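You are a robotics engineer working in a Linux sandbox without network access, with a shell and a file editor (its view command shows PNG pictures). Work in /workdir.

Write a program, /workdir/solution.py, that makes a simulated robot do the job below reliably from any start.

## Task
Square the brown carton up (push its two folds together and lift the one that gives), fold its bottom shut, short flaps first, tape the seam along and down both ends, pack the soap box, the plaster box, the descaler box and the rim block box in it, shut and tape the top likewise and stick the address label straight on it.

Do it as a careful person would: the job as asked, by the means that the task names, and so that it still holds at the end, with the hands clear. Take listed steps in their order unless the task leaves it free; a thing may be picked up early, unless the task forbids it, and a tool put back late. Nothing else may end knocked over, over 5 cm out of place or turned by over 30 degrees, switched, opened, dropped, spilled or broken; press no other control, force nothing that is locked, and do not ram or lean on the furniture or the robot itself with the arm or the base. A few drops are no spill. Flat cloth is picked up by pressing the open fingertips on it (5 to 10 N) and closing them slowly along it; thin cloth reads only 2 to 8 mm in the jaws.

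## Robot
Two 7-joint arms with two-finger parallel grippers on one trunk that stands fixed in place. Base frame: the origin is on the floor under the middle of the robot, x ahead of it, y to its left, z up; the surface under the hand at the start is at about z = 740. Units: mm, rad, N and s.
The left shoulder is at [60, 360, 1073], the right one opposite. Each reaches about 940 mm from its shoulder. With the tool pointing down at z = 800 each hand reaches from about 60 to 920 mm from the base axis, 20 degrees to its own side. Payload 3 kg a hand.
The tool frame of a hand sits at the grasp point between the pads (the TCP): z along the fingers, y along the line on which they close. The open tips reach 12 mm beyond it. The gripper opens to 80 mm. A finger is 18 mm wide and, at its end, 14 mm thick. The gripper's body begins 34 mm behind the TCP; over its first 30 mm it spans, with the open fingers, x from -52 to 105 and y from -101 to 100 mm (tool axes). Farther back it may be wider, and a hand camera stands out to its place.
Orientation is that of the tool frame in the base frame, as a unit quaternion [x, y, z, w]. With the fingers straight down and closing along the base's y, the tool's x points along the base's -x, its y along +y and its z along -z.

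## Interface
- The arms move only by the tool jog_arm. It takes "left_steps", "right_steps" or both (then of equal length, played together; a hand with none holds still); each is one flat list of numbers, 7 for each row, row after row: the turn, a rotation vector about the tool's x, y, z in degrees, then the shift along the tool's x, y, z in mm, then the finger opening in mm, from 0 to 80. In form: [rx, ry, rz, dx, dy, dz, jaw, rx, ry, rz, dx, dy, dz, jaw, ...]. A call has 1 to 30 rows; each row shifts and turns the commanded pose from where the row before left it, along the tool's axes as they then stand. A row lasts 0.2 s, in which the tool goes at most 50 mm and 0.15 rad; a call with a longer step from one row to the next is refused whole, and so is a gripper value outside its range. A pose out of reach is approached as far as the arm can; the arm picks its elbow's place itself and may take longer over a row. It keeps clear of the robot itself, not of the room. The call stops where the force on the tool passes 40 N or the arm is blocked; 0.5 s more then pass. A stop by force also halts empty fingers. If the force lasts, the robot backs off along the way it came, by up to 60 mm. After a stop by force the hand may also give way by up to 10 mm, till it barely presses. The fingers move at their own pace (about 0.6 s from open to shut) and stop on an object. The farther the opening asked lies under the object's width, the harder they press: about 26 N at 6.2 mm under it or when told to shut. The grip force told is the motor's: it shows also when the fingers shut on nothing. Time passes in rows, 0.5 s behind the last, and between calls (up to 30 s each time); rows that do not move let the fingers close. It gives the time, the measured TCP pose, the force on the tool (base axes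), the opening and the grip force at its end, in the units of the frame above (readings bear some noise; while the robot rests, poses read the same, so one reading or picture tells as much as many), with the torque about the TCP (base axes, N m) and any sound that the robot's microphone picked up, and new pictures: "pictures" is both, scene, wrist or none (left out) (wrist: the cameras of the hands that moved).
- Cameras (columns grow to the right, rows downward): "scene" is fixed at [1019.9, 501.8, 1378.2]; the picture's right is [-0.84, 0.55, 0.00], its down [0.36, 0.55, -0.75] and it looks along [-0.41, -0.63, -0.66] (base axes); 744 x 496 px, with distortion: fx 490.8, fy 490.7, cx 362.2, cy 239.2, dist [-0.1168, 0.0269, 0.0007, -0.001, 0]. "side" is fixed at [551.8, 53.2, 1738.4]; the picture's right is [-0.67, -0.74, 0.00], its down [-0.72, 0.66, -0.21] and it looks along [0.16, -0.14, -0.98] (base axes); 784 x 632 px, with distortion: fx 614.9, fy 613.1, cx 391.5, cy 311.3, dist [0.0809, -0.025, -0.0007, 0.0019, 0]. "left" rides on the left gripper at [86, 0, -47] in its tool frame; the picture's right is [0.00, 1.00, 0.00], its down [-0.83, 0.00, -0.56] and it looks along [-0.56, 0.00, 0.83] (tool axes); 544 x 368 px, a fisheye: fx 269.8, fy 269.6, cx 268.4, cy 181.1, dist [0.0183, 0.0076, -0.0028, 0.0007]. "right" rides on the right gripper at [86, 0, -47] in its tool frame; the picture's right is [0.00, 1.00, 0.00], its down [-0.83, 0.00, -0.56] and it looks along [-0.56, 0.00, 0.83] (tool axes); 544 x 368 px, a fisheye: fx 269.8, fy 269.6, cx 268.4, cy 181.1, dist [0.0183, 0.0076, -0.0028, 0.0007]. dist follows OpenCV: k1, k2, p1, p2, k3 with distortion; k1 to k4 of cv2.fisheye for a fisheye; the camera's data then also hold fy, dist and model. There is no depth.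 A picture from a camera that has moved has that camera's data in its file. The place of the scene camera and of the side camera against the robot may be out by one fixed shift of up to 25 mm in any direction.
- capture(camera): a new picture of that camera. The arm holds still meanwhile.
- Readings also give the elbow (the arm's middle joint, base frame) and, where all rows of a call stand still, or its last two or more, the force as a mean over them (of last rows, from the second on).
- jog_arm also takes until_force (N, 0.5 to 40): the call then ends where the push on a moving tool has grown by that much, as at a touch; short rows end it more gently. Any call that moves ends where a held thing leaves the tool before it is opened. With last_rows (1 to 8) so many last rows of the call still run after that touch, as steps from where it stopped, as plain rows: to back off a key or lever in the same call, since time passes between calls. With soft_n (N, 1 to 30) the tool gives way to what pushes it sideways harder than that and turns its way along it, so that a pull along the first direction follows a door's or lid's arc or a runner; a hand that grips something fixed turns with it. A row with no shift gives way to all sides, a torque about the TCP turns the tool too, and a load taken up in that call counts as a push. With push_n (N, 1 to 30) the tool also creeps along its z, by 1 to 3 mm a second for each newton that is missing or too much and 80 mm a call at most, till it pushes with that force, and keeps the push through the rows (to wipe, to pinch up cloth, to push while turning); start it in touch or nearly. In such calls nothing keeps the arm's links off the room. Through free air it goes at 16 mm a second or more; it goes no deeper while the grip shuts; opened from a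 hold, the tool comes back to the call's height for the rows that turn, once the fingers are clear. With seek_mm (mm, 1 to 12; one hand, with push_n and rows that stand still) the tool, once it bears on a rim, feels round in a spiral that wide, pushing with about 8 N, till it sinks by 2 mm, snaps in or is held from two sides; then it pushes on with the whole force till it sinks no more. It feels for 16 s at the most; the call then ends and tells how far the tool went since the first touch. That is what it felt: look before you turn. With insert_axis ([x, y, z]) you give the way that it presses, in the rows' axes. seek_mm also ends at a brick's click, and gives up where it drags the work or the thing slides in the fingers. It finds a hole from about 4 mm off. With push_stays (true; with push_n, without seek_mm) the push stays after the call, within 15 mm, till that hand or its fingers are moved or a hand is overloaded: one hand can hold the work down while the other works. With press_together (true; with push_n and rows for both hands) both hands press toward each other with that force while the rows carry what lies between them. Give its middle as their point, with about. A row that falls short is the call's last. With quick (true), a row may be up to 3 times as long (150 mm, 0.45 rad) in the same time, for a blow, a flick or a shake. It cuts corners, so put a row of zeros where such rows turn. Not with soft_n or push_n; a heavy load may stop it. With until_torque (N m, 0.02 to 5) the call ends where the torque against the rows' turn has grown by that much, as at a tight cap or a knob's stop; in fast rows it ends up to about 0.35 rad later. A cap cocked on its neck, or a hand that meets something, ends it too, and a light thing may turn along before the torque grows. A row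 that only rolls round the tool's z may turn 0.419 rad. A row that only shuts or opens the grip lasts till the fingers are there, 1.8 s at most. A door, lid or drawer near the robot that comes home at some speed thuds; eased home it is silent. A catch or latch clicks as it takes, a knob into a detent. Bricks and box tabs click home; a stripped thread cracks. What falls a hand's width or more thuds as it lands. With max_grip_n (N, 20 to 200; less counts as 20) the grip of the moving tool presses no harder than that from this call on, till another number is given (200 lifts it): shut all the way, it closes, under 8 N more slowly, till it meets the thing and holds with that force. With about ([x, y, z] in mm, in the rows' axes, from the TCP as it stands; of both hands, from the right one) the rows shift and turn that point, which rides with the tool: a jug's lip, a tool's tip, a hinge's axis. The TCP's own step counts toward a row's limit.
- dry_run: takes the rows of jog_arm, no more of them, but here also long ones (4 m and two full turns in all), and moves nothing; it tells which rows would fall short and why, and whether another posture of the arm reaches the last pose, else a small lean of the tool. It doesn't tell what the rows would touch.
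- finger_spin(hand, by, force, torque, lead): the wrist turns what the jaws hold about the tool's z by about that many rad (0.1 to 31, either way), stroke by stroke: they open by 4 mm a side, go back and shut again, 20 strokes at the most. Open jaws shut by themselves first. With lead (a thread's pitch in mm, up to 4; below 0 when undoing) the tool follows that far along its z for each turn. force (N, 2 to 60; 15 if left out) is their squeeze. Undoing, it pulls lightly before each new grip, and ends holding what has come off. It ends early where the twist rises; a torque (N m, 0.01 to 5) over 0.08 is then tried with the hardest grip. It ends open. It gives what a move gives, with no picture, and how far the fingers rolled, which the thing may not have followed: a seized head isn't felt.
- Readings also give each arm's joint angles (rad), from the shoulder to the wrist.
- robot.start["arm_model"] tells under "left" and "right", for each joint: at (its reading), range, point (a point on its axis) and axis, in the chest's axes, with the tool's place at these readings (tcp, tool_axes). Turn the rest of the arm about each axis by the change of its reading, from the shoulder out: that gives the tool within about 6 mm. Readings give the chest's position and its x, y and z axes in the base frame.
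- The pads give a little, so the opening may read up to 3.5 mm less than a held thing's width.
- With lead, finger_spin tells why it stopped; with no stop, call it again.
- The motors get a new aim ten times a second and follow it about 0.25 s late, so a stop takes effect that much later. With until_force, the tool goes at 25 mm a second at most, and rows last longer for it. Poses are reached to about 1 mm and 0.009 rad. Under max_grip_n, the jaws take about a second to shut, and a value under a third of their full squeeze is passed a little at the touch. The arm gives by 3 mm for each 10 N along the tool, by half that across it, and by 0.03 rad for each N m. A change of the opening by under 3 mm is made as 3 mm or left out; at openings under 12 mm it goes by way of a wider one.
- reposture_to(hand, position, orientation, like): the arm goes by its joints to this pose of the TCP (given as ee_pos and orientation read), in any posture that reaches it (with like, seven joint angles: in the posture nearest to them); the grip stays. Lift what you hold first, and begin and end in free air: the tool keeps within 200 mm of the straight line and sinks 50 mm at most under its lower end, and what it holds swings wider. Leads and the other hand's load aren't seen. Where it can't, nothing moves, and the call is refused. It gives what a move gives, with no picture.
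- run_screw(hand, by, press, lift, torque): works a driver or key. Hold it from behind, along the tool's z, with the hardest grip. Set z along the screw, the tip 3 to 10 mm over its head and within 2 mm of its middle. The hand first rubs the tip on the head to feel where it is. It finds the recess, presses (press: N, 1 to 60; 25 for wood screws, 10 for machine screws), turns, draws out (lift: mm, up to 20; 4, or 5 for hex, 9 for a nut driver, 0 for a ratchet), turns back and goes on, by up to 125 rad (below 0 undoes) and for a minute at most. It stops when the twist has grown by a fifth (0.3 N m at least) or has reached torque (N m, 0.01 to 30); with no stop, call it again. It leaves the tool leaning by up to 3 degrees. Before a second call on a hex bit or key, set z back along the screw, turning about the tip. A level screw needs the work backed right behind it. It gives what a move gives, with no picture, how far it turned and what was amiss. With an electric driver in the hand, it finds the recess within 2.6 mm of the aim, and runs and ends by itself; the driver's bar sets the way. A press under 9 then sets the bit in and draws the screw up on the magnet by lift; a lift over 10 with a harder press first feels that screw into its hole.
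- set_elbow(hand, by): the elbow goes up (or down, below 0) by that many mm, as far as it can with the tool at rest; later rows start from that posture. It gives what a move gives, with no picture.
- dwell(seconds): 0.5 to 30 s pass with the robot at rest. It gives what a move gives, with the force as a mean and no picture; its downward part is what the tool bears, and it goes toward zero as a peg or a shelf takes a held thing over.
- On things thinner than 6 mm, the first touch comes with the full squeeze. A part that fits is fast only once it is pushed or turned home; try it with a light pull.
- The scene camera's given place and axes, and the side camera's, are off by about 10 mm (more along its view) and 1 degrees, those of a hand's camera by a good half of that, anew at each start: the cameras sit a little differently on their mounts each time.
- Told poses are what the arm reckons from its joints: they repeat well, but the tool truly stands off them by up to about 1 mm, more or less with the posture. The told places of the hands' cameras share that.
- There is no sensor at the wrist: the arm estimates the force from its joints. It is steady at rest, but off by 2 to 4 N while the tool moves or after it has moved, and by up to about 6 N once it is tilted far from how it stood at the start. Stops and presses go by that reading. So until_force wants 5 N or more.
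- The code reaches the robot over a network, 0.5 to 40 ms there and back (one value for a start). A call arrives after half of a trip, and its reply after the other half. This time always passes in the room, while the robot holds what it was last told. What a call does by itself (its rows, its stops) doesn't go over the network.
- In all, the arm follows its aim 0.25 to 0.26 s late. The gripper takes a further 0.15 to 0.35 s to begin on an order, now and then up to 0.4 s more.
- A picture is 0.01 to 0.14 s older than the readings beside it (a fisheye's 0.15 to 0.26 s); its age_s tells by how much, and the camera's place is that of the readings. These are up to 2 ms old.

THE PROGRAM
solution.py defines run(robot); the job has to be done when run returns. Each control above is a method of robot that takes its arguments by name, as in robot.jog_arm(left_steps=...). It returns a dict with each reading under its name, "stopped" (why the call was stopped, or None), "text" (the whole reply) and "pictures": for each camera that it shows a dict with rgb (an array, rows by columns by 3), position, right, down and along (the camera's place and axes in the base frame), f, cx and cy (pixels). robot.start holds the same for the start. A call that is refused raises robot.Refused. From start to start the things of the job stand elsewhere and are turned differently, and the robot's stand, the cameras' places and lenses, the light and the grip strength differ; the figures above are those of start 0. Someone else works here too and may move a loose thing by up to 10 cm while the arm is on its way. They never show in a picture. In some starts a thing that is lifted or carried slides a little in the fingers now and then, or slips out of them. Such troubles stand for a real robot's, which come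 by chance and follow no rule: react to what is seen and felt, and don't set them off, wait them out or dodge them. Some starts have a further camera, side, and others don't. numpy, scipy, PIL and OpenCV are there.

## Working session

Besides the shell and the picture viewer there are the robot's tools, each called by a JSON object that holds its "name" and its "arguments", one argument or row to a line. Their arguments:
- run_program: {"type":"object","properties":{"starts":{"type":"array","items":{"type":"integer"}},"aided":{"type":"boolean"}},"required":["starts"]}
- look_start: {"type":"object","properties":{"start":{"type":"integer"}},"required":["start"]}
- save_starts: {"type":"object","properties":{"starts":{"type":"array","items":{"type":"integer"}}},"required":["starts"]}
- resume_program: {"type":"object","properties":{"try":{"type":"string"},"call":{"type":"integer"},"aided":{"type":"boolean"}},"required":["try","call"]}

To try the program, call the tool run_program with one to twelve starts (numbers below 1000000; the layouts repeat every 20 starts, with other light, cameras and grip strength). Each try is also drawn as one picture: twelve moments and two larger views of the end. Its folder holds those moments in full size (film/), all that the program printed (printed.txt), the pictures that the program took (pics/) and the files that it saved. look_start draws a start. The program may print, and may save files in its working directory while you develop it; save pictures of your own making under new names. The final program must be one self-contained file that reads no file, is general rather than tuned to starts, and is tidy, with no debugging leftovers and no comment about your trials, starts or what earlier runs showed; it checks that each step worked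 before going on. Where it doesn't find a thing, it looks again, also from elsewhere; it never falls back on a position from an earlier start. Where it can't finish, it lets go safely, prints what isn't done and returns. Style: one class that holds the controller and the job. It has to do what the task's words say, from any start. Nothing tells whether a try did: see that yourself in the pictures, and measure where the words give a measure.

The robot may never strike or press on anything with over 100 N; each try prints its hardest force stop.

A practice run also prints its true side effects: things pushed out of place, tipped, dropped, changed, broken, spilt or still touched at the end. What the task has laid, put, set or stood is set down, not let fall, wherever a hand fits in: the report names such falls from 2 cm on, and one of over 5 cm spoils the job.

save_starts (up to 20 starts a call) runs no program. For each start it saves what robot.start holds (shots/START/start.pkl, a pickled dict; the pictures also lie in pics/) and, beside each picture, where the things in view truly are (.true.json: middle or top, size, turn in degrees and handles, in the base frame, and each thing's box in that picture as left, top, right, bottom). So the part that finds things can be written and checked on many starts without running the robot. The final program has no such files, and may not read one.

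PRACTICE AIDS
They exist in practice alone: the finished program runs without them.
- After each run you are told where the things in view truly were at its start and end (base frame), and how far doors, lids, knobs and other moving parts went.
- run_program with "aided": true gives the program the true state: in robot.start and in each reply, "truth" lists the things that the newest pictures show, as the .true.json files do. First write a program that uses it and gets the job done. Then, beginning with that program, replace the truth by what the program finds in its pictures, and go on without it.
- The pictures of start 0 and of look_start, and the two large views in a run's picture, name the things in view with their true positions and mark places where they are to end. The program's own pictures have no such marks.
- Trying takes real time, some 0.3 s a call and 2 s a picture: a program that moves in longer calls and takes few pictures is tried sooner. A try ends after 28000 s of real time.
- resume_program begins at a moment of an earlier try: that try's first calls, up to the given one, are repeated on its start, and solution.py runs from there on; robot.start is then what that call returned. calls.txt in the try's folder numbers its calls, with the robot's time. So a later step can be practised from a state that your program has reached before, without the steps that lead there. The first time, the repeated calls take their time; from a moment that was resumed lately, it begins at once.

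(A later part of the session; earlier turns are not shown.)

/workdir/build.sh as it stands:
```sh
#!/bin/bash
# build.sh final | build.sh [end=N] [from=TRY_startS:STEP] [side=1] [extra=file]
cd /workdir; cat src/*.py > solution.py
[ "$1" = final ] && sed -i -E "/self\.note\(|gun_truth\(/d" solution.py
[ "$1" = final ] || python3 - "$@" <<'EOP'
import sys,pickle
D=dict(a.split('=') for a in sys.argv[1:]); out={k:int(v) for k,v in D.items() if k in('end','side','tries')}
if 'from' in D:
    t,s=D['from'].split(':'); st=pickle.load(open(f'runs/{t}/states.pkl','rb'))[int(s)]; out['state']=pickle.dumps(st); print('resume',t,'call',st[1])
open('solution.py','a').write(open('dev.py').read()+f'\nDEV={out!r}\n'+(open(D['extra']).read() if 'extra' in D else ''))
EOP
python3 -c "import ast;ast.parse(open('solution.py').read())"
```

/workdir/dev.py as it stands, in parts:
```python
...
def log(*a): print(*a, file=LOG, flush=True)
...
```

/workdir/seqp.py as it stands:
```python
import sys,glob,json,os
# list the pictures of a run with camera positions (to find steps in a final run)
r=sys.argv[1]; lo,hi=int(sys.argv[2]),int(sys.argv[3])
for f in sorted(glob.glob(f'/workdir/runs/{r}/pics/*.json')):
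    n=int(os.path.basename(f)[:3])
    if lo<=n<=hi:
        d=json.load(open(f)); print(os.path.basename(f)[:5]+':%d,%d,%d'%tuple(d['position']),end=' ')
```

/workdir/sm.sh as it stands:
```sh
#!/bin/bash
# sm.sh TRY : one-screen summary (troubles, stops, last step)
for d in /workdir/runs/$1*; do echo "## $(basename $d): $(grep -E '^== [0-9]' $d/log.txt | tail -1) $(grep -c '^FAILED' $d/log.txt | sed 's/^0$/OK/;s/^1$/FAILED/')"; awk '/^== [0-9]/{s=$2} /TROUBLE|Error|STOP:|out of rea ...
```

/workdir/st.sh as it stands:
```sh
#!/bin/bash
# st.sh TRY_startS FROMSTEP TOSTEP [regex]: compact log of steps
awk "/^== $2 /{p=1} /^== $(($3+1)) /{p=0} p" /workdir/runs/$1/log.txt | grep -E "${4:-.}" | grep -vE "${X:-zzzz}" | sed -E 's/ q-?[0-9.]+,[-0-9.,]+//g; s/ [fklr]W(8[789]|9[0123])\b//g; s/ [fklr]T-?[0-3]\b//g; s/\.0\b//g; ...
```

{"name": "run_program", "arguments": {
  "starts": [506,507],
  "aided": true
}}

```text
start 506: the program ran to its end; ended at 1079 s after 494 calls; force stops 0; side effects: none; picture: runs/134_start506/film.png
truly, at the start (base frame, mm): brown carton middle [759.0, -212.0, 742.0], turned -95.0 degrees; soap box middle [704.0, 48.0, 755.0], turned -94.0 degrees; brown carton inside top [715.0, -208.0, 828.0], turned -95.0 degrees; plaster box middle [789.0, 116.0, 753.0], turned -88.0 degrees; descaler box middle [613.0, 24.0, 757.0], turned -91.0 degrees; rim block box middle [670.0, 204.0, 756.0], turned -65.0 degrees; address label middle [897.0, 140.0, 815.0], turned -66.0 degrees; brown carton back bottom flap middle [650.0, -372.0, 752.0], turned to 0.0 degrees (shut 90.0, open 0.0); brown carton front bottom flap middle [666.0, -203.0, 742.0], turned to 0.0 degrees (shut 90.0, open 0.0); brown carton left bottom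 flap middle [673.0, -169.0, 749.0], turned to 0.0 degrees (shut 90.0, open 0.0); brown carton right bottom flap middle [650.0, -408.0, 745.0], turned to -0.0 degrees (shut 90.0, open 0.0); brown carton back wall middle [743.0, -381.0, 752.0], turned to 178.0 degrees (shut 90.0, open 0.0); brown carton left wall middle [762.0, -177.0, 749.0], turned to 2.0 degrees (shut 90.0, open 0.0); brown carton back top flap middle [836.0, -390.0, 752.0], turned to 0.0 degrees (shut 90.0, open 0.0); brown carton front top flap middle [852.0, -221.0, 742.0], turned to 0.0 degrees (shut 90.0, open 0.0); brown carton left top flap middle [852.0, -186.0, 749.0], turned to 0.0 degrees (shut 90.0, open 0.0)
truly, at the end (base frame, mm): brown carton middle [709.0, -100.0, 792.0], turned -20.0 degrees; soap box middle [672.0, -207.0, 818.0], turned -110.0 degrees; brown carton inside top [679.0, -182.0, 748.0], turned -20.0 degrees; plaster box middle [672.0, -208.0, 790.0], turned -110.0 degrees; descaler box middle [669.0, -207.0, 760.0], turned -110.0 degrees; rim block box middle [752.0, -235.0, 763.0], turned -108.0 degrees; address label middle [695.0, -140.0, 845.0], turned -110.0 degrees; brown carton back top flap middle [669.0, -225.0, 843.0], turned to 90.2 degrees (shut 90.0, open 0.0); brown carton back wall middle [654.0, -265.0, 792.0], turned to 92.1 degrees (shut 90.0, open 0.0); brown carton left top flap middle [608.0, -154.0, 839.0], turned to 90.0 degrees (shut 90.0, open 0.0); brown carton front top flap middle [694.0, -141.0, 843.0], turned to 90.2 degrees (shut 90.0, open 0.0); brown carton right top flap middle [755.0, -211.0, 839.0], turned to 90.0 degrees (shut 90.0, open 0.0); brown carton left wall middle [567.0, -141.0, 792.0], turned to 87.9 degrees (shut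 90.0, open 0.0); brown carton back bottom flap middle [669.0, -225.0, 742.0], turned to 90.0 degrees (shut 90.0, open 0.0); brown carton right wall middle [796.0, -225.0, 792.0], turned to 87.9 degrees (shut 90.0, open 0.0); red tape gun middle [787.0, -585.0, 769.0], turned 12.0 degrees
truly, parts that move: brown carton back bottom flap turns from 90 (shut) to 0 (open) degrees: 0 at the start, -0.5 to 90.3 on the way, 90 at the end; brown carton front bottom flap turns from 90 (shut) to 0 (open) degrees: 0 at the start, -0.1 to 90.3 on the way, 90 at the end; brown carton left bottom flap turns from 90 (shut) to 0 (open) degrees: 0 at the start, 0 to 129.2 on the way, 89.7 at the end; brown carton right bottom flap turns from 90 (shut) to 0 (open) degrees: -0 at the start, -0 to 134.1 on the way, 89.9 at the end; brown carton back wall turns from 90 (shut) to 0 (open) degrees: 178 at the start, 53.3 to 178 on the way, 92.1 at the end; brown carton left wall turns from 90 (shut) to 0 (open) degrees: 2 at the start, 2 to 126.7 on the way, 87.9 at the end; brown carton back top flap turns from 90 (shut) to 0 (open) degrees: 0 at the start, -1.5 to 90.3 on the way, 90.2 at the end; brown carton front top flap turns from 90 (shut) to 0 (open) degrees: 0 at the start, -1.1 to 90.3 on the way, 90.2 at the end

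start 507: the program ran to its end; ended at 1043 s after 479 calls; force stops 0; side effects: none; picture: runs/134_start507/film.png
truly, at the start (base frame, mm): brown carton middle [737.0, -208.0, 742.0], turned -106.0 degrees; soap box middle [791.0, 51.0, 755.0], turned -98.0 degrees; brown carton inside top [694.0, -196.0, 828.0], turned -106.0 degrees; plaster box middle [790.0, 188.0, 753.0], turned -75.0 degrees; descaler box middle [669.0, 31.0, 757.0], turned -85.0 degrees; rim block box middle [675.0, 164.0, 756.0], turned -102.0 degrees; address label middle [912.0, 109.0, 815.0], turned -54.0 degrees; brown carton back bottom flap middle [599.0, -345.0, 752.0], turned to 0.0 degrees (shut 90.0, open 0.0); brown carton right bottom flap middle [593.0, -380.0, 745.0], turned to -0.0 degrees (shut 90.0, open 0.0); brown carton front bottom flap middle [647.0, -182.0, 742.0], turned to 0.0 degrees (shut 90.0, open 0.0); brown carton left bottom flap middle [661.0, -150.0, 749.0], turned to 0.0 degrees (shut 90.0, open 0.0); brown carton back wall middle [690.0, -372.0, 752.0], turned to 178.0 degrees (shut 90.0, open 0.0); brown carton right wall middle [680.0, -405.0, 745.0], turned to 2.0 degrees (shut 90.0, open 0.0); label feeder middle [933.0, 124.0, 777.0], turned -54.0 degrees; brown carton left wall middle [747.0, -175.0, 749.0], turned to 2.0 degrees (shut 90.0, open 0.0)
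truly, at the end (base frame, mm): brown carton middle [707.0, -104.0, 792.0], turned -21.0 degrees; soap box middle [670.0, -209.0, 818.0], turned -111.0 degrees; brown carton inside top [676.0, -185.0, 748.0], turned -21.0 degrees; plaster box middle [669.0, -210.0, 790.0], turned -111.0 degrees; descaler box middle [669.0, -208.0, 760.0], turned -109.0 degrees; rim block box middle [751.0, -243.0, 763.0], turned -111.0 degrees; address label middle [689.0, -143.0, 845.0], turned -111.0 degrees; brown carton back top flap middle [666.0, -228.0, 843.0], turned to 90.2 degrees (shut 90.0, open 0.0); brown carton back wall middle [651.0, -268.0, 792.0], turned to 92.1 degrees (shut 90.0, open 0.0); brown carton left top flap middle [606.0, -157.0, 839.0], turned to 90.0 degrees (shut 90.0, open 0.0); brown carton front top flap middle [691.0, -144.0, 843.0], turned to 90.3 degrees (shut 90.0, open 0.0); brown carton right top flap middle [752.0, -215.0, 839.0], turned to 90.0 degrees (shut 90.0, open 0.0); brown carton left wall middle [565.0, -143.0, 792.0], turned to 87.9 degrees (shut 90.0, open 0.0); brown carton back bottom flap middle [666.0, -228.0, 742.0], turned to 90.0 degrees (shut 90.0, open 0.0); brown carton right wall middle [793.0, -229.0, 792.0], turned to 87.9 degrees (shut 90.0, open 0.0); red tape gun middle [784.0, -591.0, 769.0], turned 9.0 degrees
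truly, parts that move: brown carton back bottom flap turns from 90 (shut) to 0 (open) degrees: 0 at the start, -1.9 to 90.3 on the way, 90 at the end; brown carton right bottom flap turns from 90 (shut) to 0 (open) degrees: -0 at the start, -0 to 135 on the way, 89.7 at the end; brown carton front bottom flap turns from 90 (shut) to 0 (open) degrees: 0 at the start, -0.8 to 90.3 on the way, 90 at the end; brown carton left bottom flap turns from 90 (shut) to 0 (open) degrees: 0 at the start, 0 to 129.9 on the way, 89.7 at the end; brown carton back wall turns from 90 (shut) to 0 (open) degrees: 178 at the start, 53.2 to 178 on the way, 92.1 at the end; brown carton right wall turns from 90 (shut) to 0 (open) degrees: 2 at the start, 2 to 126.8 on the way, 87.9 at the end; brown carton left wall turns from 90 (shut) to 0 (open) degrees: 2 at the start, 2 to 126.8 on the way, 87.9 at the end; brown carton right top flap turns from 90 (shut) to 0 (open) degrees: -0 at the start, -0 to 132.4 on the way, 90 at the end
```

```bash
cd /workdir; ./sm.sh 134; cat > k27.py <<'E'
import sys,re,difflib
def durs(r):
    T=[float(l.split()[1]) for l in open(f'runs/{r}/calls.txt')]; return [round(b-a,1) for a,b in zip([0]+T,T)]
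a,b=durs(sys.argv[1]),durs(sys.argv[2])
names={int(m[1]):m[2] for l in open(f'runs/{sys.argv[2]}/log.txt') if (m:=re.match(r'\[(\d+)\] \d+s (\S+)',l))}
import numpy as np
n,m=len(a),len(b); D=np.zeros((n+1,m+1)); D[:,0]=np.arange(n+1)*.8; D[0]=np.arange(m+1)*.8
for i in range(n):
    for j in range(m): D[i+1,j+1]=min(D[i,j]+min(abs(a[i]-b[j]),1),D[i,j+1]+.8,D[i+1,j]+.8)
i,j=n,m; out=[]
while i and j:
    if abs(D[i,j]-D[i-1,j-1]-min(abs(a[i-1]-b[j-1]),1))<1e-9:
        nm=names.get(j,'')
        if re.match('shut|let_down|lower|feel_top|stroke|pack_at|put_in',nm) and abs(a[i-1]-b[j-1])>0.25: out.append((i,j,nm,a[i-1],b[j-1]))
        i-=1;j-=1
    elif abs(D[i,j]-D[i-1,j]-.8)<1e-9: out.append((i,'extra',names.get(j,''),a[i-1])); i-=1
    else: j-=1
for o in out[::-1]: print(o)
E
python3 k27.py 131_start506 134_start506
```

```text
## 134_start506: == 16 stick the label on OK
  s8 [273] 594s stroke:662 STOP:row 8 (left hand): changed by as much as was asked; the commanded pose now li |l 800,254,781 F-1,0,2 w0
## 134_start507: == 16 stick the label on OK
  s9 [286] 612s stroke:662 STOP:row 9 (left hand): changed by as much as was asked; the commanded pose now li |l 797,46,789 F-0,-0,2 w0
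(94, 105, 'shut:625', 1.9, 2.4)
(126, 137, 'feel_top:1241', 4.1, 4.5)
(210, 222, 'pack_at_end:1548', 3.4, 4.0)
(214, 'extra', 'pack_at_end:1552', 1.1)
(215, 'extra', 'pack_at_end:1552', 0.8)
(217, 'extra', 'see_inside:1495', 3.5)
(220, 'extra', 'put_in:1522', 0.8)
(221, 'extra', 'put_in:1522', 1.2)
(222, 'extra', 'put_in:1522', 4.9)
(223, 'extra', 'put_in:1522', 5.9)
(224, 'extra', 'put_in:1522', 3.0)
(225, 'extra', 'put_in:1522', 2.0)
(226, 'extra', 'put_in:1522', 5.1)
(227, 'extra', 'put_in:1522', 1.8)
(240, 241, 'shut:625', 2.4, 2.1)
(243, 'extra', 'put_in:1530', 3.2)
(253, 253, 'put_in:1522', 0.9, 1.3)
(269, 274, 'stroke:664', 1.2, 1.6)
(279, 290, 'put_in:1530', 3.7, 4.4)
(289, 300, 'put_in:1522', 1.0, 1.3)
(299, 310, 'let_down:641', 3.2, 3.5)
```

```bash
cd /workdir; sed -n 200,230p runs/131_start506/calls.txt | awk '{printf "%s:%.1f ", $1, $2-p; p=$2}'; echo; python3 seqp.py 131_start506 215 290; echo; W=150 ./st.sh 134_start506 6 6 "pack_at|see_in|put_in|lower|NOTE|let_down" | tail -22
```

```text
200:411.4 201:0.8 202:0.8 203:6.6 204:1.9 205:2.1 206:1.6 207:2.9 208:1.2 209:0.7 210:3.4 211:1.7 212:3.3 213:2.6 214:1.1 215:0.8 216:1.0 217:3.5 218:0.8 219:1.5 220:0.8 221:1.2 222:4.9 223:5.9 224:3.0 225:2.0 226:5.1 227:1.8 228:3.5 229:0.7 230:1.6 
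222_l:498,61,1090 222_r:499,-390,1090 226_l:619,110,1056 228_l:623,256,1056 234_l:632,283,874 241_r:499,-460,1088 250_l:655,-86,1017 250_r:499,-460,1088 257_l:654,-83,1017 257_r:499,-460,1088 260_l:620,109,1057 262_l:624,255,1056 272_l:617,110,1056 274_l:623,256,1056 280_l:633,218,876 288_r:500,-460,1088 
216 let_down |l 641,-178,802 F-2,0,-0 w49 fB90 kB90 lB90 h-19 c=633,-144
217 lower |l 641,-177,780 F-1,-0,0 w49 fB90 kB90 lB90 h-19 c=633,-144
218 put_in |l 641,-177,780 F-1,-0,1 w64 fB90 kB90 lB90 h-19 c=633,-144
219 put_in |l 624,-172,974 F-2,1,0 w64 fB90 kB90 lB90 h-19 c=633,-144
220 see_inside |l 625,-172,974 F-0,1,-0 w80 |r 560,-399,1040 F-0,-0,0 w80 fB90 kB90 lB90 h-19 c=633,-144
221 see_inside |l 625,-172,974 F-0,0,-1 w80 |r 560,-399,1040 F-0,-0,0 w80 fB90 kB90 lB90 rB90 h-19 c=633,-144
  FIT49 see_inside yellow 638.1,-175,71.3 q0.71 rim block box=640,-175,762/-109 
  FIT50 see_inside yellow 657.3,-181.7,70.9 q0.08 rim block box=640,-175,762/-109 
  FIT51 see_inside yellow 690.1,-195.6,71.3 q0.00 rim block box=640,-175,762/-109 
  FIT52 see_inside yellow 700.8,-199.5,73.5 q0.00 rim block box=640,-175,762/-109 
  NOTE packed rim block box 16,-27.5 0.7
222 pack_at_end |l 601,-164,803 F-1,0,1 w0 fB90 kB90 lB90 rB90 h-19 c=633.5,-142
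223 pack_at_end |l 601,-163,782 F-0,-0,1 w0 fB90 kB90 lB90 rB90 h-19 c=633.5,-142
224 pack_at_end |l 623,-171,790 F-1,1,0 w50 fB90 kB90 lB90 rB90 h-19 c=637.5,-143.5
225 pack_at_end |l 624,-171,975 F0,0,0 w50 fB90 kB90 lB90 rB90 h-19 c=637.5,-143.5
226 see_inside |l 623,-172,975 F-1,-0,0 w80 |r 560,-399,1040 F0,-0,1 w80 kB90 lB90 h-19 c=637.5,-143.5
227 see_inside |l 623,-172,975 F-1,-0,0 w80 |r 560,-399,1040 F0,-0,1 w80 kB90 lB90 h-19 c=637.5,-143.5
  FIT54 see_inside yellow 651.4,-187.4,74.3 q0.00 rim block box=710,-194,763/-106 
  FIT55 see_inside yellow 661.1,-180.6,74.3 q0.05 rim block box=710,-194,763/-106 
  FIT56 see_inside yellow 709.5,-195.2,73.8 q0.78 rim block box=710,-194,763/-106 
  FIT57 see_inside yellow 709.5,-195.2,73.7 q0.78 rim block box=710,-194,763/-106 
  NOTE packed rim block box 84.5,-26.1 0.8
```

```bash
cd /workdir; cat > solution.py <<'E'
def run(robot):
    print(robot.start['stopped'], [l for l in robot.start['text'].split('\n') if 'stop' in l])
E
grep -h "stops so far" -r runs/0*/printed.txt | head -3; awk '{printf "%s:%.1f ", $1, $2-p; p=$2}' runs/131_start506/calls.txt | cut -c600-4200
```

```text
stops so far: 1, the hardest at 70 N
455.0 [620.1, 25.3, 768.4] [-1.0, 1.4, 0.6] 48.1 1.8 stopped in row 1 (left hand): the force on the tool passed its limit at 70 N (the readings are from after the stop); the commanded pose is now the measured one ['stops so far: 1, the hardest at 70 N']
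456.9 [620.2, 25.3, 768.4] [-0.9, 1.4, 1.4] 47.5 17.4 None ['stops so far: 1, the hardest at 70 N']
 88:0.7 89:1.8 90:0.8 91:2.7 92:0.8 93:1.8 94:1.9 95:1.6 96:1.9 97:1.3 98:5.8 99:3.7 100:2.2 101:0.7 102:1.6 103:0.8 104:6.1 105:0.9 106:0.8 107:0.7 108:0.7 109:1.8 110:2.1 111:0.8 112:1.1 113:0.7 114:1.0 115:0.7 116:1.0 117:0.9 118:0.9 119:0.8 120:1.1 121:0.9 122:1.2 123:0.7 124:1.0 125:3.5 126:4.1 127:1.0 128:4.5 129:1.5 130:4.4 131:2.7 132:1.0 133:0.7 134:6.7 135:2.5 136:1.9 137:1.8 138:1.1 139:0.9 140:1.0 141:0.7 142:1.2 143:0.9 144:0.9 145:0.8 146:0.9 147:0.7 148:1.0 149:2.5 150:2.0 151:2.3 152:2.3 153:0.9 154:3.4 155:6.5 156:2.8 157:1.0 158:2.0 159:1.5 160:1.9 161:3.8 162:1.7 163:0.7 164:1.8 165:4.5 166:0.7 167:2.4 168:2.5 169:4.4 170:0.9 171:1.7 172:4.4 173:1.3 174:1.6 175:3.1 176:1.7 177:4.5 178:1.3 179:1.6 180:1.5 181:4.1 182:1.8 183:0.7 184:6.0 185:1.9 186:1.1 187:0.8 188:1.6 189:0.7 190:1.3 191:1.2 192:6.5 193:0.8 194:0.7 195:3.2 196:2.2 197:1.5 198:2.1 199:2.4 200:3.7 201:0.8 202:0.8 203:6.6 204:1.9 205:2.1 206:1.6 207:2.9 208:1.2 209:0.7 210:3.4 211:1.7 212:3.3 213:2.6 214:1.1 215:0.8 216:1.0 217:3.5 218:0.8 219:1.5 220:0.8 221:1.2 222:4.9 223:5.9 224:3.0 225:2.0 226:5.1 227:1.8 228:3.5 229:0.7 230:1.6 231:0.7 232:1.3 233:1.9 234:6.6 235:0.7 236:0.8 237:3.4 238:2.1 239:1.5 240:2.4 241:1.5 242:2.3 243:3.2 244:0.7 245:0.9 246:6.5 247:2.3 248:2.2 249:1.7 250:3.0 251:1.1 252:0.8 253:0.9 254:3.6 255:0.7 256:1.6 257:0.7 258:1.2 259:5.5 260:5.9 261:3.0 262:2.4 263:5.8 264:1.9 265:4.3 266:0.7 267:1.6 268:0.8 269:1.2 270:1.7 271:6.6 272:0.7 273:0.8 274:3.1 275:2.2 276:1.5 277:2.0 278:2.3 279:3.7 280:0.8 281:0.8 282:6.6 283:1.1 284:2.2 285:1.5 286:2.7 287:1.2 288:0.7 289:1.0 290:3.5 291:0.8 292:1.5 293:0.8 294:1.3 295:2.0 296:6.5 297:0.8 298:0.7 299:3.2 300:2.1 301:1.8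 302:1.9 303:2.4 304:2.5 305:0.7 306:0.8 307:6.0 308:2.1 309:1.8 310:2.3 311:0.9 312:0.8 313:2.1 314:8.4 315:3.7 316:3.0 317:3.1 318:4.1 319:2.0 320:0.7 321:5.9 322:0.7 323:4.6 324:1.3 325:1.8 326:1.7 327:1.3 328:2.3 329:3.8 330:1.9 331:0.7 332:5.8 333:2.8 334:1.9 335:0.8 336:3.5 337:0.8 338:1.7 339:4.5 340:3.7 341:0.8 342:2.9 343:5.7 344:0.7 345:2.0 346:3.7 347:0.8 348:1.3 349:1.3 350:1.4 351:1.1 352:3.7 353:5.0 354:4.1 355:5.2 356:0.7 357:1.0 358:1.4 359:1.2 360:3.8 361:4.1 362:3.1 363:1.8 364:3.8 365:1.4 366:1.9 367:0.7 368:5.6 369:1.1 370:0.7 371:1.8 372:0.8 373:3.0 374:0.7 375:1.6 376:1.8 377:1.5 378:2.0 379:1.3 380:5.9 381:3.4 382:2.1 383:0.7 384:1.6 385:0.8 386:5.9 387:0.9 388:0.7 389:0.8 390:0.7 391:1.7 392:2.1 393:1.0 394:0.9 395:0.8 396:1.7 397:1.4 398:1.1 399:1.0 400:0.9 401:0.8 402:0.9 403:0.8 404:0.9 405:0.9 406:1.0 407:3.5 408:4.0 409:0.9 410:4.6 411:1.5 412:4.3 413:2.6 414:0.9 415:6.6 416:2.7 417:1.9 418:1.8 419:1.1 420:1.0 421:0.9 422:0.7 423:1.0 424:0.9 425:1.0 426:0.7 427:1.1 428:0.7 429:1.0 430:2.5 431:2.0 432:2.3 433:2.1 434:1.0 435:3.3 436:6.5 437:2.6 438:1.7 439:2.7 440:1.5 441:1.8 442:3.7 443:1.9 444:1.9 445:0.8 446:1.9 447:4.5 448:0.7 449:2.6 450:2.5 451:1.3 452:0.8 453:1.6 454:0.7 455:3.2 456:0.8 457:2.2 458:2.3 459:5.6 460:1.9 461:0.7 462:6.0 463:4.8 464:2.9 465:2.0 466:2.1 467:4.7 468:1.4 469:3.5 470:1.9 471:2.2 472:1.7 473:2.2 474:3.3 475:3.1 476:3.6 477:0.7 478:3.7 
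```

{"name": "resume_program", "arguments": {
  "try": "131_start506",
  "call": 240
}}

```text
start 506: the program ran to its end; ended at 502 s after 0 calls; force stops 1, the hardest at 40 N; side effects: supplies descaler is still touched; picture: runs/135_start506/film.png
truly, at the start (base frame, mm): brown carton middle [759.0, -212.0, 742.0], turned -95.0 degrees; soap box middle [704.0, 48.0, 755.0], turned -94.0 degrees; brown carton inside top [715.0, -208.0, 828.0], turned -95.0 degrees; plaster box middle [789.0, 116.0, 753.0], turned -88.0 degrees; descaler box middle [613.0, 24.0, 757.0], turned -91.0 degrees; rim block box middle [670.0, 204.0, 756.0], turned -65.0 degrees; address label middle [897.0, 140.0, 815.0], turned -66.0 degrees; brown carton back bottom flap middle [650.0, -372.0, 752.0], turned to 0.0 degrees (shut 90.0, open 0.0); brown carton front bottom flap middle [666.0, -203.0, 742.0], turned to 0.0 degrees (shut 90.0, open 0.0); brown carton left bottom flap middle [673.0, -169.0, 749.0], turned to 0.0 degrees (shut 90.0, open 0.0); brown carton right bottom flap middle [650.0, -408.0, 745.0], turned to -0.0 degrees (shut 90.0, open 0.0); brown carton back wall middle [743.0, -381.0, 752.0], turned to 178.0 degrees (shut 90.0, open 0.0); brown carton left wall middle [762.0, -177.0, 749.0], turned to 2.0 degrees (shut 90.0, open 0.0); brown carton back top flap middle [836.0, -390.0, 752.0], turned to 0.0 degrees (shut 90.0, open 0.0); brown carton front top flap middle [852.0, -221.0, 742.0], turned to 0.0 degrees (shut 90.0, open 0.0); brown carton left top flap middle [852.0, -186.0, 749.0], turned to 0.0 degrees (shut 90.0, open 0.0)
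truly, at the end (base frame, mm): brown carton middle [664.0, -57.0, 792.0], turned -19.0 degrees; soap box middle [704.0, 48.0, 755.0], turned -94.0 degrees; brown carton inside top [636.0, -139.0, 748.0], turned -19.0 degrees; plaster box middle [789.0, 116.0, 753.0], turned -88.0 degrees; descaler box middle [631.0, 131.0, 757.0], turned -91.0 degrees; rim block box middle [709.0, -194.0, 763.0], turned -110.0 degrees; address label middle [897.0, 140.0, 815.0], turned -66.0 degrees; brown carton front top flap middle [665.0, -56.0, 886.0], turned to -1.5 degrees (shut 90.0, open 0.0); brown carton front bottom flap middle [650.0, -98.0, 742.0], turned to 90.2 degrees (shut 90.0, open 0.0); brown carton back top flap middle [613.0, -223.0, 886.0], turned to 0.2 degrees (shut 90.0, open 0.0); brown carton left bottom flap middle [565.0, -113.0, 746.0], turned to 89.9 degrees (shut 90.0, open 0.0); brown carton left wall middle [523.0, -100.0, 792.0], turned to 87.8 degrees (shut 90.0, open 0.0); brown carton left top flap middle [523.0, -100.0, 882.0], turned to 0.0 degrees (shut 90.0, open 0.0); label feeder middle [921.0, 150.0, 777.0], turned -66.0 degrees; brown carton back wall middle [613.0, -223.0, 792.0], turned to 92.2 degrees (shut 90.0, open 0.0); brown carton right bottom flap middle [712.0, -167.0, 746.0], turned to 89.9 degrees (shut 90.0, open 0.0)
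truly, parts that move: brown carton back bottom flap turns from 90 (shut) to 0 (open) degrees: 0 at the start, -0.1 to 90.3 on the way, 90.2 at the end; brown carton front bottom flap turns from 90 (shut) to 0 (open) degrees: 0 at the start, -0.5 to 90.3 on the way, 90.2 at the end; brown carton left bottom flap turns from 90 (shut) to 0 (open) degrees: 0 at the start, 0 to 126.5 on the way, 89.9 at the end; brown carton right bottom flap turns from 90 (shut) to 0 (open) degrees: -0 at the start, -0 to 138.2 on the way, 89.9 at the end; brown carton back wall turns from 90 (shut) to 0 (open) degrees: 178 at the start, 53.7 to 178 on the way, 92.2 at the end; brown carton left wall turns from 90 (shut) to 0 (open) degrees: 2 at the start, 2 to 126.3 on the way, 87.8 at the end; brown carton back top flap turns from 90 (shut) to 0 (open) degrees: 0 at the start, -1.3 to 1.8 on the way, 0.2 at the end; brown carton front top flap turns from 90 (shut) to 0 (open) degrees: 0 at the start, -1.5 to 1.7 on the way, -1.5 at the end
stopped in row 5 (left hand): the force on the tool passed its limit at 40 N (the readings are from after the stop); the commanded pose is now the measured one ['stops so far: 1, the hardest at 40 N', 'stopped in row 5 (left hand): the force on the tool passed its limit at 40 N (the readings are from after the stop); the commanded pose is now the measured one']
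```

```bash
cd /workdir; ./build.sh final; cp solution.py final_136.py; diff final_131.py solution.py; awk 'length>120' solution.py; wc -l solution.py; python3 -m pyflakes solution.py 2>&1 | head; grep -nE "note\(|truth|open\(|DEV" solution.py
```

```text
1582,1584c1582,1587
<         self.move([pose(-40, 0, 40), pose(0, 0, 40)], step=10, max_grip_n=200)
<         self.move([pose(0, 0, 0)] * 2 + [pose(2, 6, 0), pose(3, 10, 0)] + [pose(3, 10, 0)] * 3)
<         self.move([pose(4, 20, 0), pose(12, 45, 0), pose(28, 78, 0), pose(22, 115, 0)], step=5)
---
>         self.move([pose(-40, 0, 40), pose(2, -2, 40)], step=10, max_grip_n=200)
> 
>         # The lower finger lifts the free end into line with the jaws first, or shutting would lever it on the feeder.
>         self.move([pose(2, 0, 20)] * 3 + [pose(7, 15, 20)] * 3, step=6)
>         self.wait('left', 6, 0, until_force=15)
>         self.move([pose(7, 22, 0), pose(12, 45, 0), pose(28, 78, 0), pose(22, 115, 0)], step=5)
1688 solution.py
python3.13: No module named pyflakes
```

{"name": "run_program", "arguments": {
  "starts": [540,541,542,543,544,545,546,547,548,561,563,567]
}}

```text
start 540: the program ran to its end; ended at 1158 s after 544 calls; force stops 0; side effects: none; picture: runs/136_start540/film.png
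truly, at the start (base frame, mm): brown carton middle [680.0, -180.0, 742.0], turned -81.0 degrees; soap box middle [728.0, 57.0, 755.0], turned -89.0 degrees; brown carton inside top [636.0, -187.0, 828.0], turned -81.0 degrees; plaster box middle [777.0, 214.0, 753.0], turned -114.0 degrees; descaler box middle [619.0, 26.0, 757.0], turned -101.0 degrees; rim block box middle [644.0, 204.0, 756.0], turned -86.0 degrees; address label middle [892.0, 103.0, 815.0], turned -102.0 degrees; brown carton left bottom flap middle [586.0, -160.0, 749.0], turned to 0.0 degrees (shut 90.0, open 0.0); brown carton front bottom flap middle [588.0, -195.0, 742.0], turned to 0.0 degrees (shut 90.0, open 0.0); brown carton left wall middle [675.0, -146.0, 749.0], turned to 2.0 degrees (shut 90.0, open 0.0); brown carton back bottom flap middle [614.0, -363.0, 752.0], turned to 0.0 degrees (shut 90.0, open 0.0); brown carton back wall middle [707.0, -348.0, 752.0], turned to 178.0 degrees (shut 90.0, open 0.0); brown carton left top flap middle [763.0, -131.0, 749.0], turned to 0.0 degrees (shut 90.0, open 0.0); brown carton front top flap middle [773.0, -166.0, 742.0], turned to 0.0 degrees (shut 90.0, open 0.0); brown carton back top flap middle [800.0, -333.0, 752.0], turned to 0.0 degrees (shut 90.0, open 0.0)
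truly, at the end (base frame, mm): brown carton middle [706.0, -102.0, 792.0], turned -19.0 degrees; soap box middle [672.0, -208.0, 818.0], turned -110.0 degrees; brown carton inside top [677.0, -184.0, 748.0], turned -19.0 degrees; plaster box middle [668.0, -209.0, 790.0], turned -109.0 degrees; descaler box middle [667.0, -211.0, 760.0], turned -109.0 degrees; rim block box middle [748.0, -241.0, 763.0], turned -110.0 degrees; address label middle [692.0, -141.0, 845.0], turned -109.0 degrees; brown carton back top flap middle [666.0, -227.0, 843.0], turned to 90.2 degrees (shut 90.0, open 0.0); brown carton back wall middle [652.0, -267.0, 792.0], turned to 91.4 degrees (shut 90.0, open 0.0); brown carton front top flap middle [691.0, -143.0, 843.0], turned to 90.3 degrees (shut 90.0, open 0.0); brown carton left top flap middle [605.0, -158.0, 839.0], turned to 90.0 degrees (shut 90.0, open 0.0); brown carton right top flap middle [753.0, -212.0, 839.0], turned to 90.0 degrees (shut 90.0, open 0.0); brown carton left wall middle [564.0, -145.0, 792.0], turned to 88.6 degrees (shut 90.0, open 0.0); brown carton back bottom flap middle [666.0, -227.0, 742.0], turned to 90.0 degrees (shut 90.0, open 0.0); brown carton right wall middle [794.0, -226.0, 792.0], turned to 88.6 degrees (shut 90.0, open 0.0); red tape gun middle [793.0, -586.0, 769.0], turned 9.0 degrees
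truly, parts that move: brown carton left bottom flap turns from 90 (shut) to 0 (open) degrees: 0 at the start, 0 to 130.3 on the way, 89.7 at the end; brown carton front bottom flap turns from 90 (shut) to 0 (open) degrees: 0 at the start, -0.4 to 90.3 on the way, 90 at the end; brown carton left wall turns from 90 (shut) to 0 (open) degrees: 2 at the start, 2 to 126.7 on the way, 88.6 at the end; brown carton back bottom flap turns from 90 (shut) to 0 (open) degrees: 0 at the start, -0.5 to 90.3 on the way, 90 at the end; brown carton back wall turns from 90 (shut) to 0 (open) degrees: 178 at the start, 53.3 to 178 on the way, 91.4 at the end; brown carton left top flap turns from 90 (shut) to 0 (open) degrees: 0 at the start, 0 to 134.7 on the way, 90 at the end; brown carton front top flap turns from 90 (shut) to 0 (open) degrees: 0 at the start, -1.9 to 90.3 on the way, 90.3 at the end; brown carton back top flap turns from 90 (shut) to 0 (open) degrees: 0 at the start, -1.4 to 90.3 on the way, 90.2 at the end
Trouble: stopped in row 4 (right hand): the held thing left the tool; the commanded pose is now the measured one
Trouble: stopped in row 4 (right hand): the held thing left the tool; the commanded pose is now the measured one
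Trouble: stopped in row 4 (right hand): the held thing left the tool; the commanded pose is now the measured one
The job is done.

start 541: the program ran to its end; ended at 1200 s after 588 calls; force stops 0; side effects: none; picture: runs/136_start541/film.png
truly, at the start (base frame, mm): brown carton middle [718.0, -209.0, 742.0], turned -72.0 degrees; soap box middle [816.0, 4.0, 755.0], turned -110.0 degrees; brown carton inside top [675.0, -223.0, 828.0], turned -72.0 degrees; plaster box middle [777.0, 166.0, 753.0], turned -106.0 degrees; descaler box middle [682.0, 33.0, 757.0], turned -87.0 degrees; rim block box middle [655.0, 186.0, 756.0], turned -81.0 degrees; address label middle [916.0, 106.0, 815.0], turned -103.0 degrees; brown carton front bottom flap middle [628.0, -238.0, 742.0], turned to 0.0 degrees (shut 90.0, open 0.0); brown carton left bottom flap middle [621.0, -203.0, 749.0], turned to 0.0 degrees (shut 90.0, open 0.0); brown carton back bottom flap middle [679.0, -400.0, 752.0], turned to 0.0 degrees (shut 90.0, open 0.0); brown carton left wall middle [707.0, -176.0, 749.0], turned to 2.0 degrees (shut 90.0, open 0.0); brown carton back wall middle [769.0, -371.0, 752.0], turned to 178.0 degrees (shut 90.0, open 0.0); label feeder middle [942.0, 100.0, 777.0], turned -103.0 degrees; brown carton left top flap middle [793.0, -149.0, 749.0], turned to 0.0 degrees (shut 90.0, open 0.0); brown carton front top flap middle [807.0, -181.0, 742.0], turned to 0.0 degrees (shut 90.0, open 0.0); brown carton back top flap middle [858.0, -343.0, 752.0], turned to 0.0 degrees (shut 90.0, open 0.0)
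truly, at the end (base frame, mm): brown carton middle [699.0, -101.0, 792.0], turned -20.0 degrees; soap box middle [664.0, -206.0, 818.0], turned -109.0 degrees; brown carton inside top [670.0, -182.0, 748.0], turned -20.0 degrees; descaler box middle [662.0, -207.0, 760.0], turned -110.0 degrees; rim block box middle [747.0, -238.0, 763.0], turned -110.0 degrees; address label middle [916.0, 106.0, 815.0], turned -103.0 degrees; brown carton back top flap middle [657.0, -238.0, 874.0], turned to 43.6 degrees (shut 90.0, open 0.0); brown carton front top flap middle [690.0, -128.0, 875.0], turned to 42.4 degrees (shut 90.0, open 0.0); brown carton back wall middle [646.0, -266.0, 792.0], turned to 92.2 degrees (shut 90.0, open 0.0); brown carton left top flap middle [599.0, -155.0, 840.0], turned to 88.7 degrees (shut 90.0, open 0.0); brown carton right top flap middle [747.0, -211.0, 840.0], turned to 88.7 degrees (shut 90.0, open 0.0); brown carton left wall middle [558.0, -142.0, 792.0], turned to 87.8 degrees (shut 90.0, open 0.0); brown carton back bottom flap middle [661.0, -225.0, 742.0], turned to 90.0 degrees (shut 90.0, open 0.0); brown carton left bottom flap middle [599.0, -155.0, 745.0], turned to 89.7 degrees (shut 90.0, open 0.0); brown carton front bottom flap middle [685.0, -141.0, 742.0], turned to 90.0 degrees (shut 90.0, open 0.0); red tape gun middle [934.0, -468.0, 789.0], turned -121.0 degrees
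truly, parts that move: brown carton front bottom flap turns from 90 (shut) to 0 (open) degrees: 0 at the start, 0 to 90.3 on the way, 90 at the end; brown carton left bottom flap turns from 90 (shut) to 0 (open) degrees: 0 at the start, 0 to 127.9 on the way, 89.7 at the end; brown carton back bottom flap turns from 90 (shut) to 0 (open) degrees: 0 at the start, -1.1 to 90.3 on the way, 90 at the end; brown carton left wall turns from 90 (shut) to 0 (open) degrees: 2 at the start, 2 to 126.6 on the way, 87.8 at the end; brown carton back wall turns from 90 (shut) to 0 (open) degrees: 178 at the start, 53.4 to 178 on the way, 92.2 at the end; brown carton left top flap turns from 90 (shut) to 0 (open) degrees: 0 at the start, 0 to 135.5 on the way, 88.7 at the end; brown carton front top flap turns from 90 (shut) to 0 (open) degrees: 0 at the start, -1.7 to 86.7 on the way, 42.4 at the end; brown carton back top flap turns from 90 (shut) to 0 (open) degrees: 0 at the start, -1.6 to 88.4 on the way, 43.6 at the end
Trouble: the tape does not cover the seam and both ends
Trouble: stopped in row 11 (right hand): the held thing left the tool; the commanded pose is now the measured one
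Trouble: stopped in row 27 (right hand): the held thing left the tool; the commanded pose is now the measured one
Trouble: the tape gun is not to be seen
Trouble: the tape gun is not to be seen
Trouble: the tape gun is not to be seen
Trouble: the tape gun is not to be seen
Not done: tape the top, put the tape gun back, peel the label, stick the label on

start 542: the program ran to its end; ended at 982 s after 460 calls; force stops 0; side effects: none; picture: runs/136_start542/film.png
truly, at the start (base frame, mm): brown carton middle [685.0, -168.0, 742.0], turned -74.0 degrees; soap box middle [763.0, 38.0, 755.0], turned -92.0 degrees; brown carton inside top [642.0, -181.0, 828.0], turned -74.0 degrees; plaster box middle [769.0, 169.0, 753.0], turned -94.0 degrees; descaler box middle [665.0, 27.0, 757.0], turned -92.0 degrees; rim block box middle [687.0, 199.0, 756.0], turned -78.0 degrees; address label middle [855.0, 139.0, 815.0], turned -94.0 degrees; brown carton front bottom flap middle [594.0, -194.0, 742.0], turned to 0.0 degrees (shut 90.0, open 0.0); brown carton back bottom flap middle [642.0, -358.0, 752.0], turned to 0.0 degrees (shut 90.0, open 0.0); brown carton left bottom flap middle [588.0, -160.0, 749.0], turned to 0.0 degrees (shut 90.0, open 0.0); brown carton right bottom flap middle [655.0, -390.0, 745.0], turned to -0.0 degrees (shut 90.0, open 0.0); brown carton left wall middle [675.0, -135.0, 749.0], turned to 2.0 degrees (shut 90.0, open 0.0); brown carton back wall middle [732.0, -332.0, 752.0], turned to 178.0 degrees (shut 90.0, open 0.0); brown carton right wall middle [742.0, -366.0, 745.0], turned to 2.0 degrees (shut 90.0, open 0.0); brown carton left top flap middle [761.0, -110.0, 749.0], turned to 0.0 degrees (shut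 90.0, open 0.0); brown carton front top flap middle [775.0, -142.0, 742.0], turned to 0.0 degrees (shut 90.0, open 0.0)
truly, at the end (base frame, mm): brown carton middle [702.0, -98.0, 792.0], turned -20.0 degrees; soap box middle [665.0, -203.0, 818.0], turned -109.0 degrees; brown carton inside top [672.0, -180.0, 748.0], turned -20.0 degrees; plaster box middle [665.0, -206.0, 790.0], turned -110.0 degrees; descaler box middle [665.0, -206.0, 760.0], turned -110.0 degrees; rim block box middle [748.0, -237.0, 763.0], turned -110.0 degrees; address label middle [689.0, -139.0, 845.0], turned -110.0 degrees; brown carton back top flap middle [664.0, -223.0, 843.0], turned to 90.2 degrees (shut 90.0, open 0.0); brown carton back wall middle [649.0, -264.0, 792.0], turned to 92.3 degrees (shut 90.0, open 0.0); brown carton front top flap middle [687.0, -139.0, 843.0], turned to 90.3 degrees (shut 90.0, open 0.0); brown carton left top flap middle [602.0, -153.0, 839.0], turned to 90.0 degrees (shut 90.0, open 0.0); brown carton right top flap middle [749.0, -209.0, 839.0], turned to 90.0 degrees (shut 90.0, open 0.0); brown carton left wall middle [561.0, -140.0, 792.0], turned to 87.7 degrees (shut 90.0, open 0.0); brown carton back bottom flap middle [664.0, -223.0, 742.0], turned to 90.0 degrees (shut 90.0, open 0.0); brown carton right wall middle [790.0, -222.0, 792.0], turned to 87.7 degrees (shut 90.0, open 0.0); red tape gun middle [790.0, -581.0, 769.0], turned 10.0 degrees
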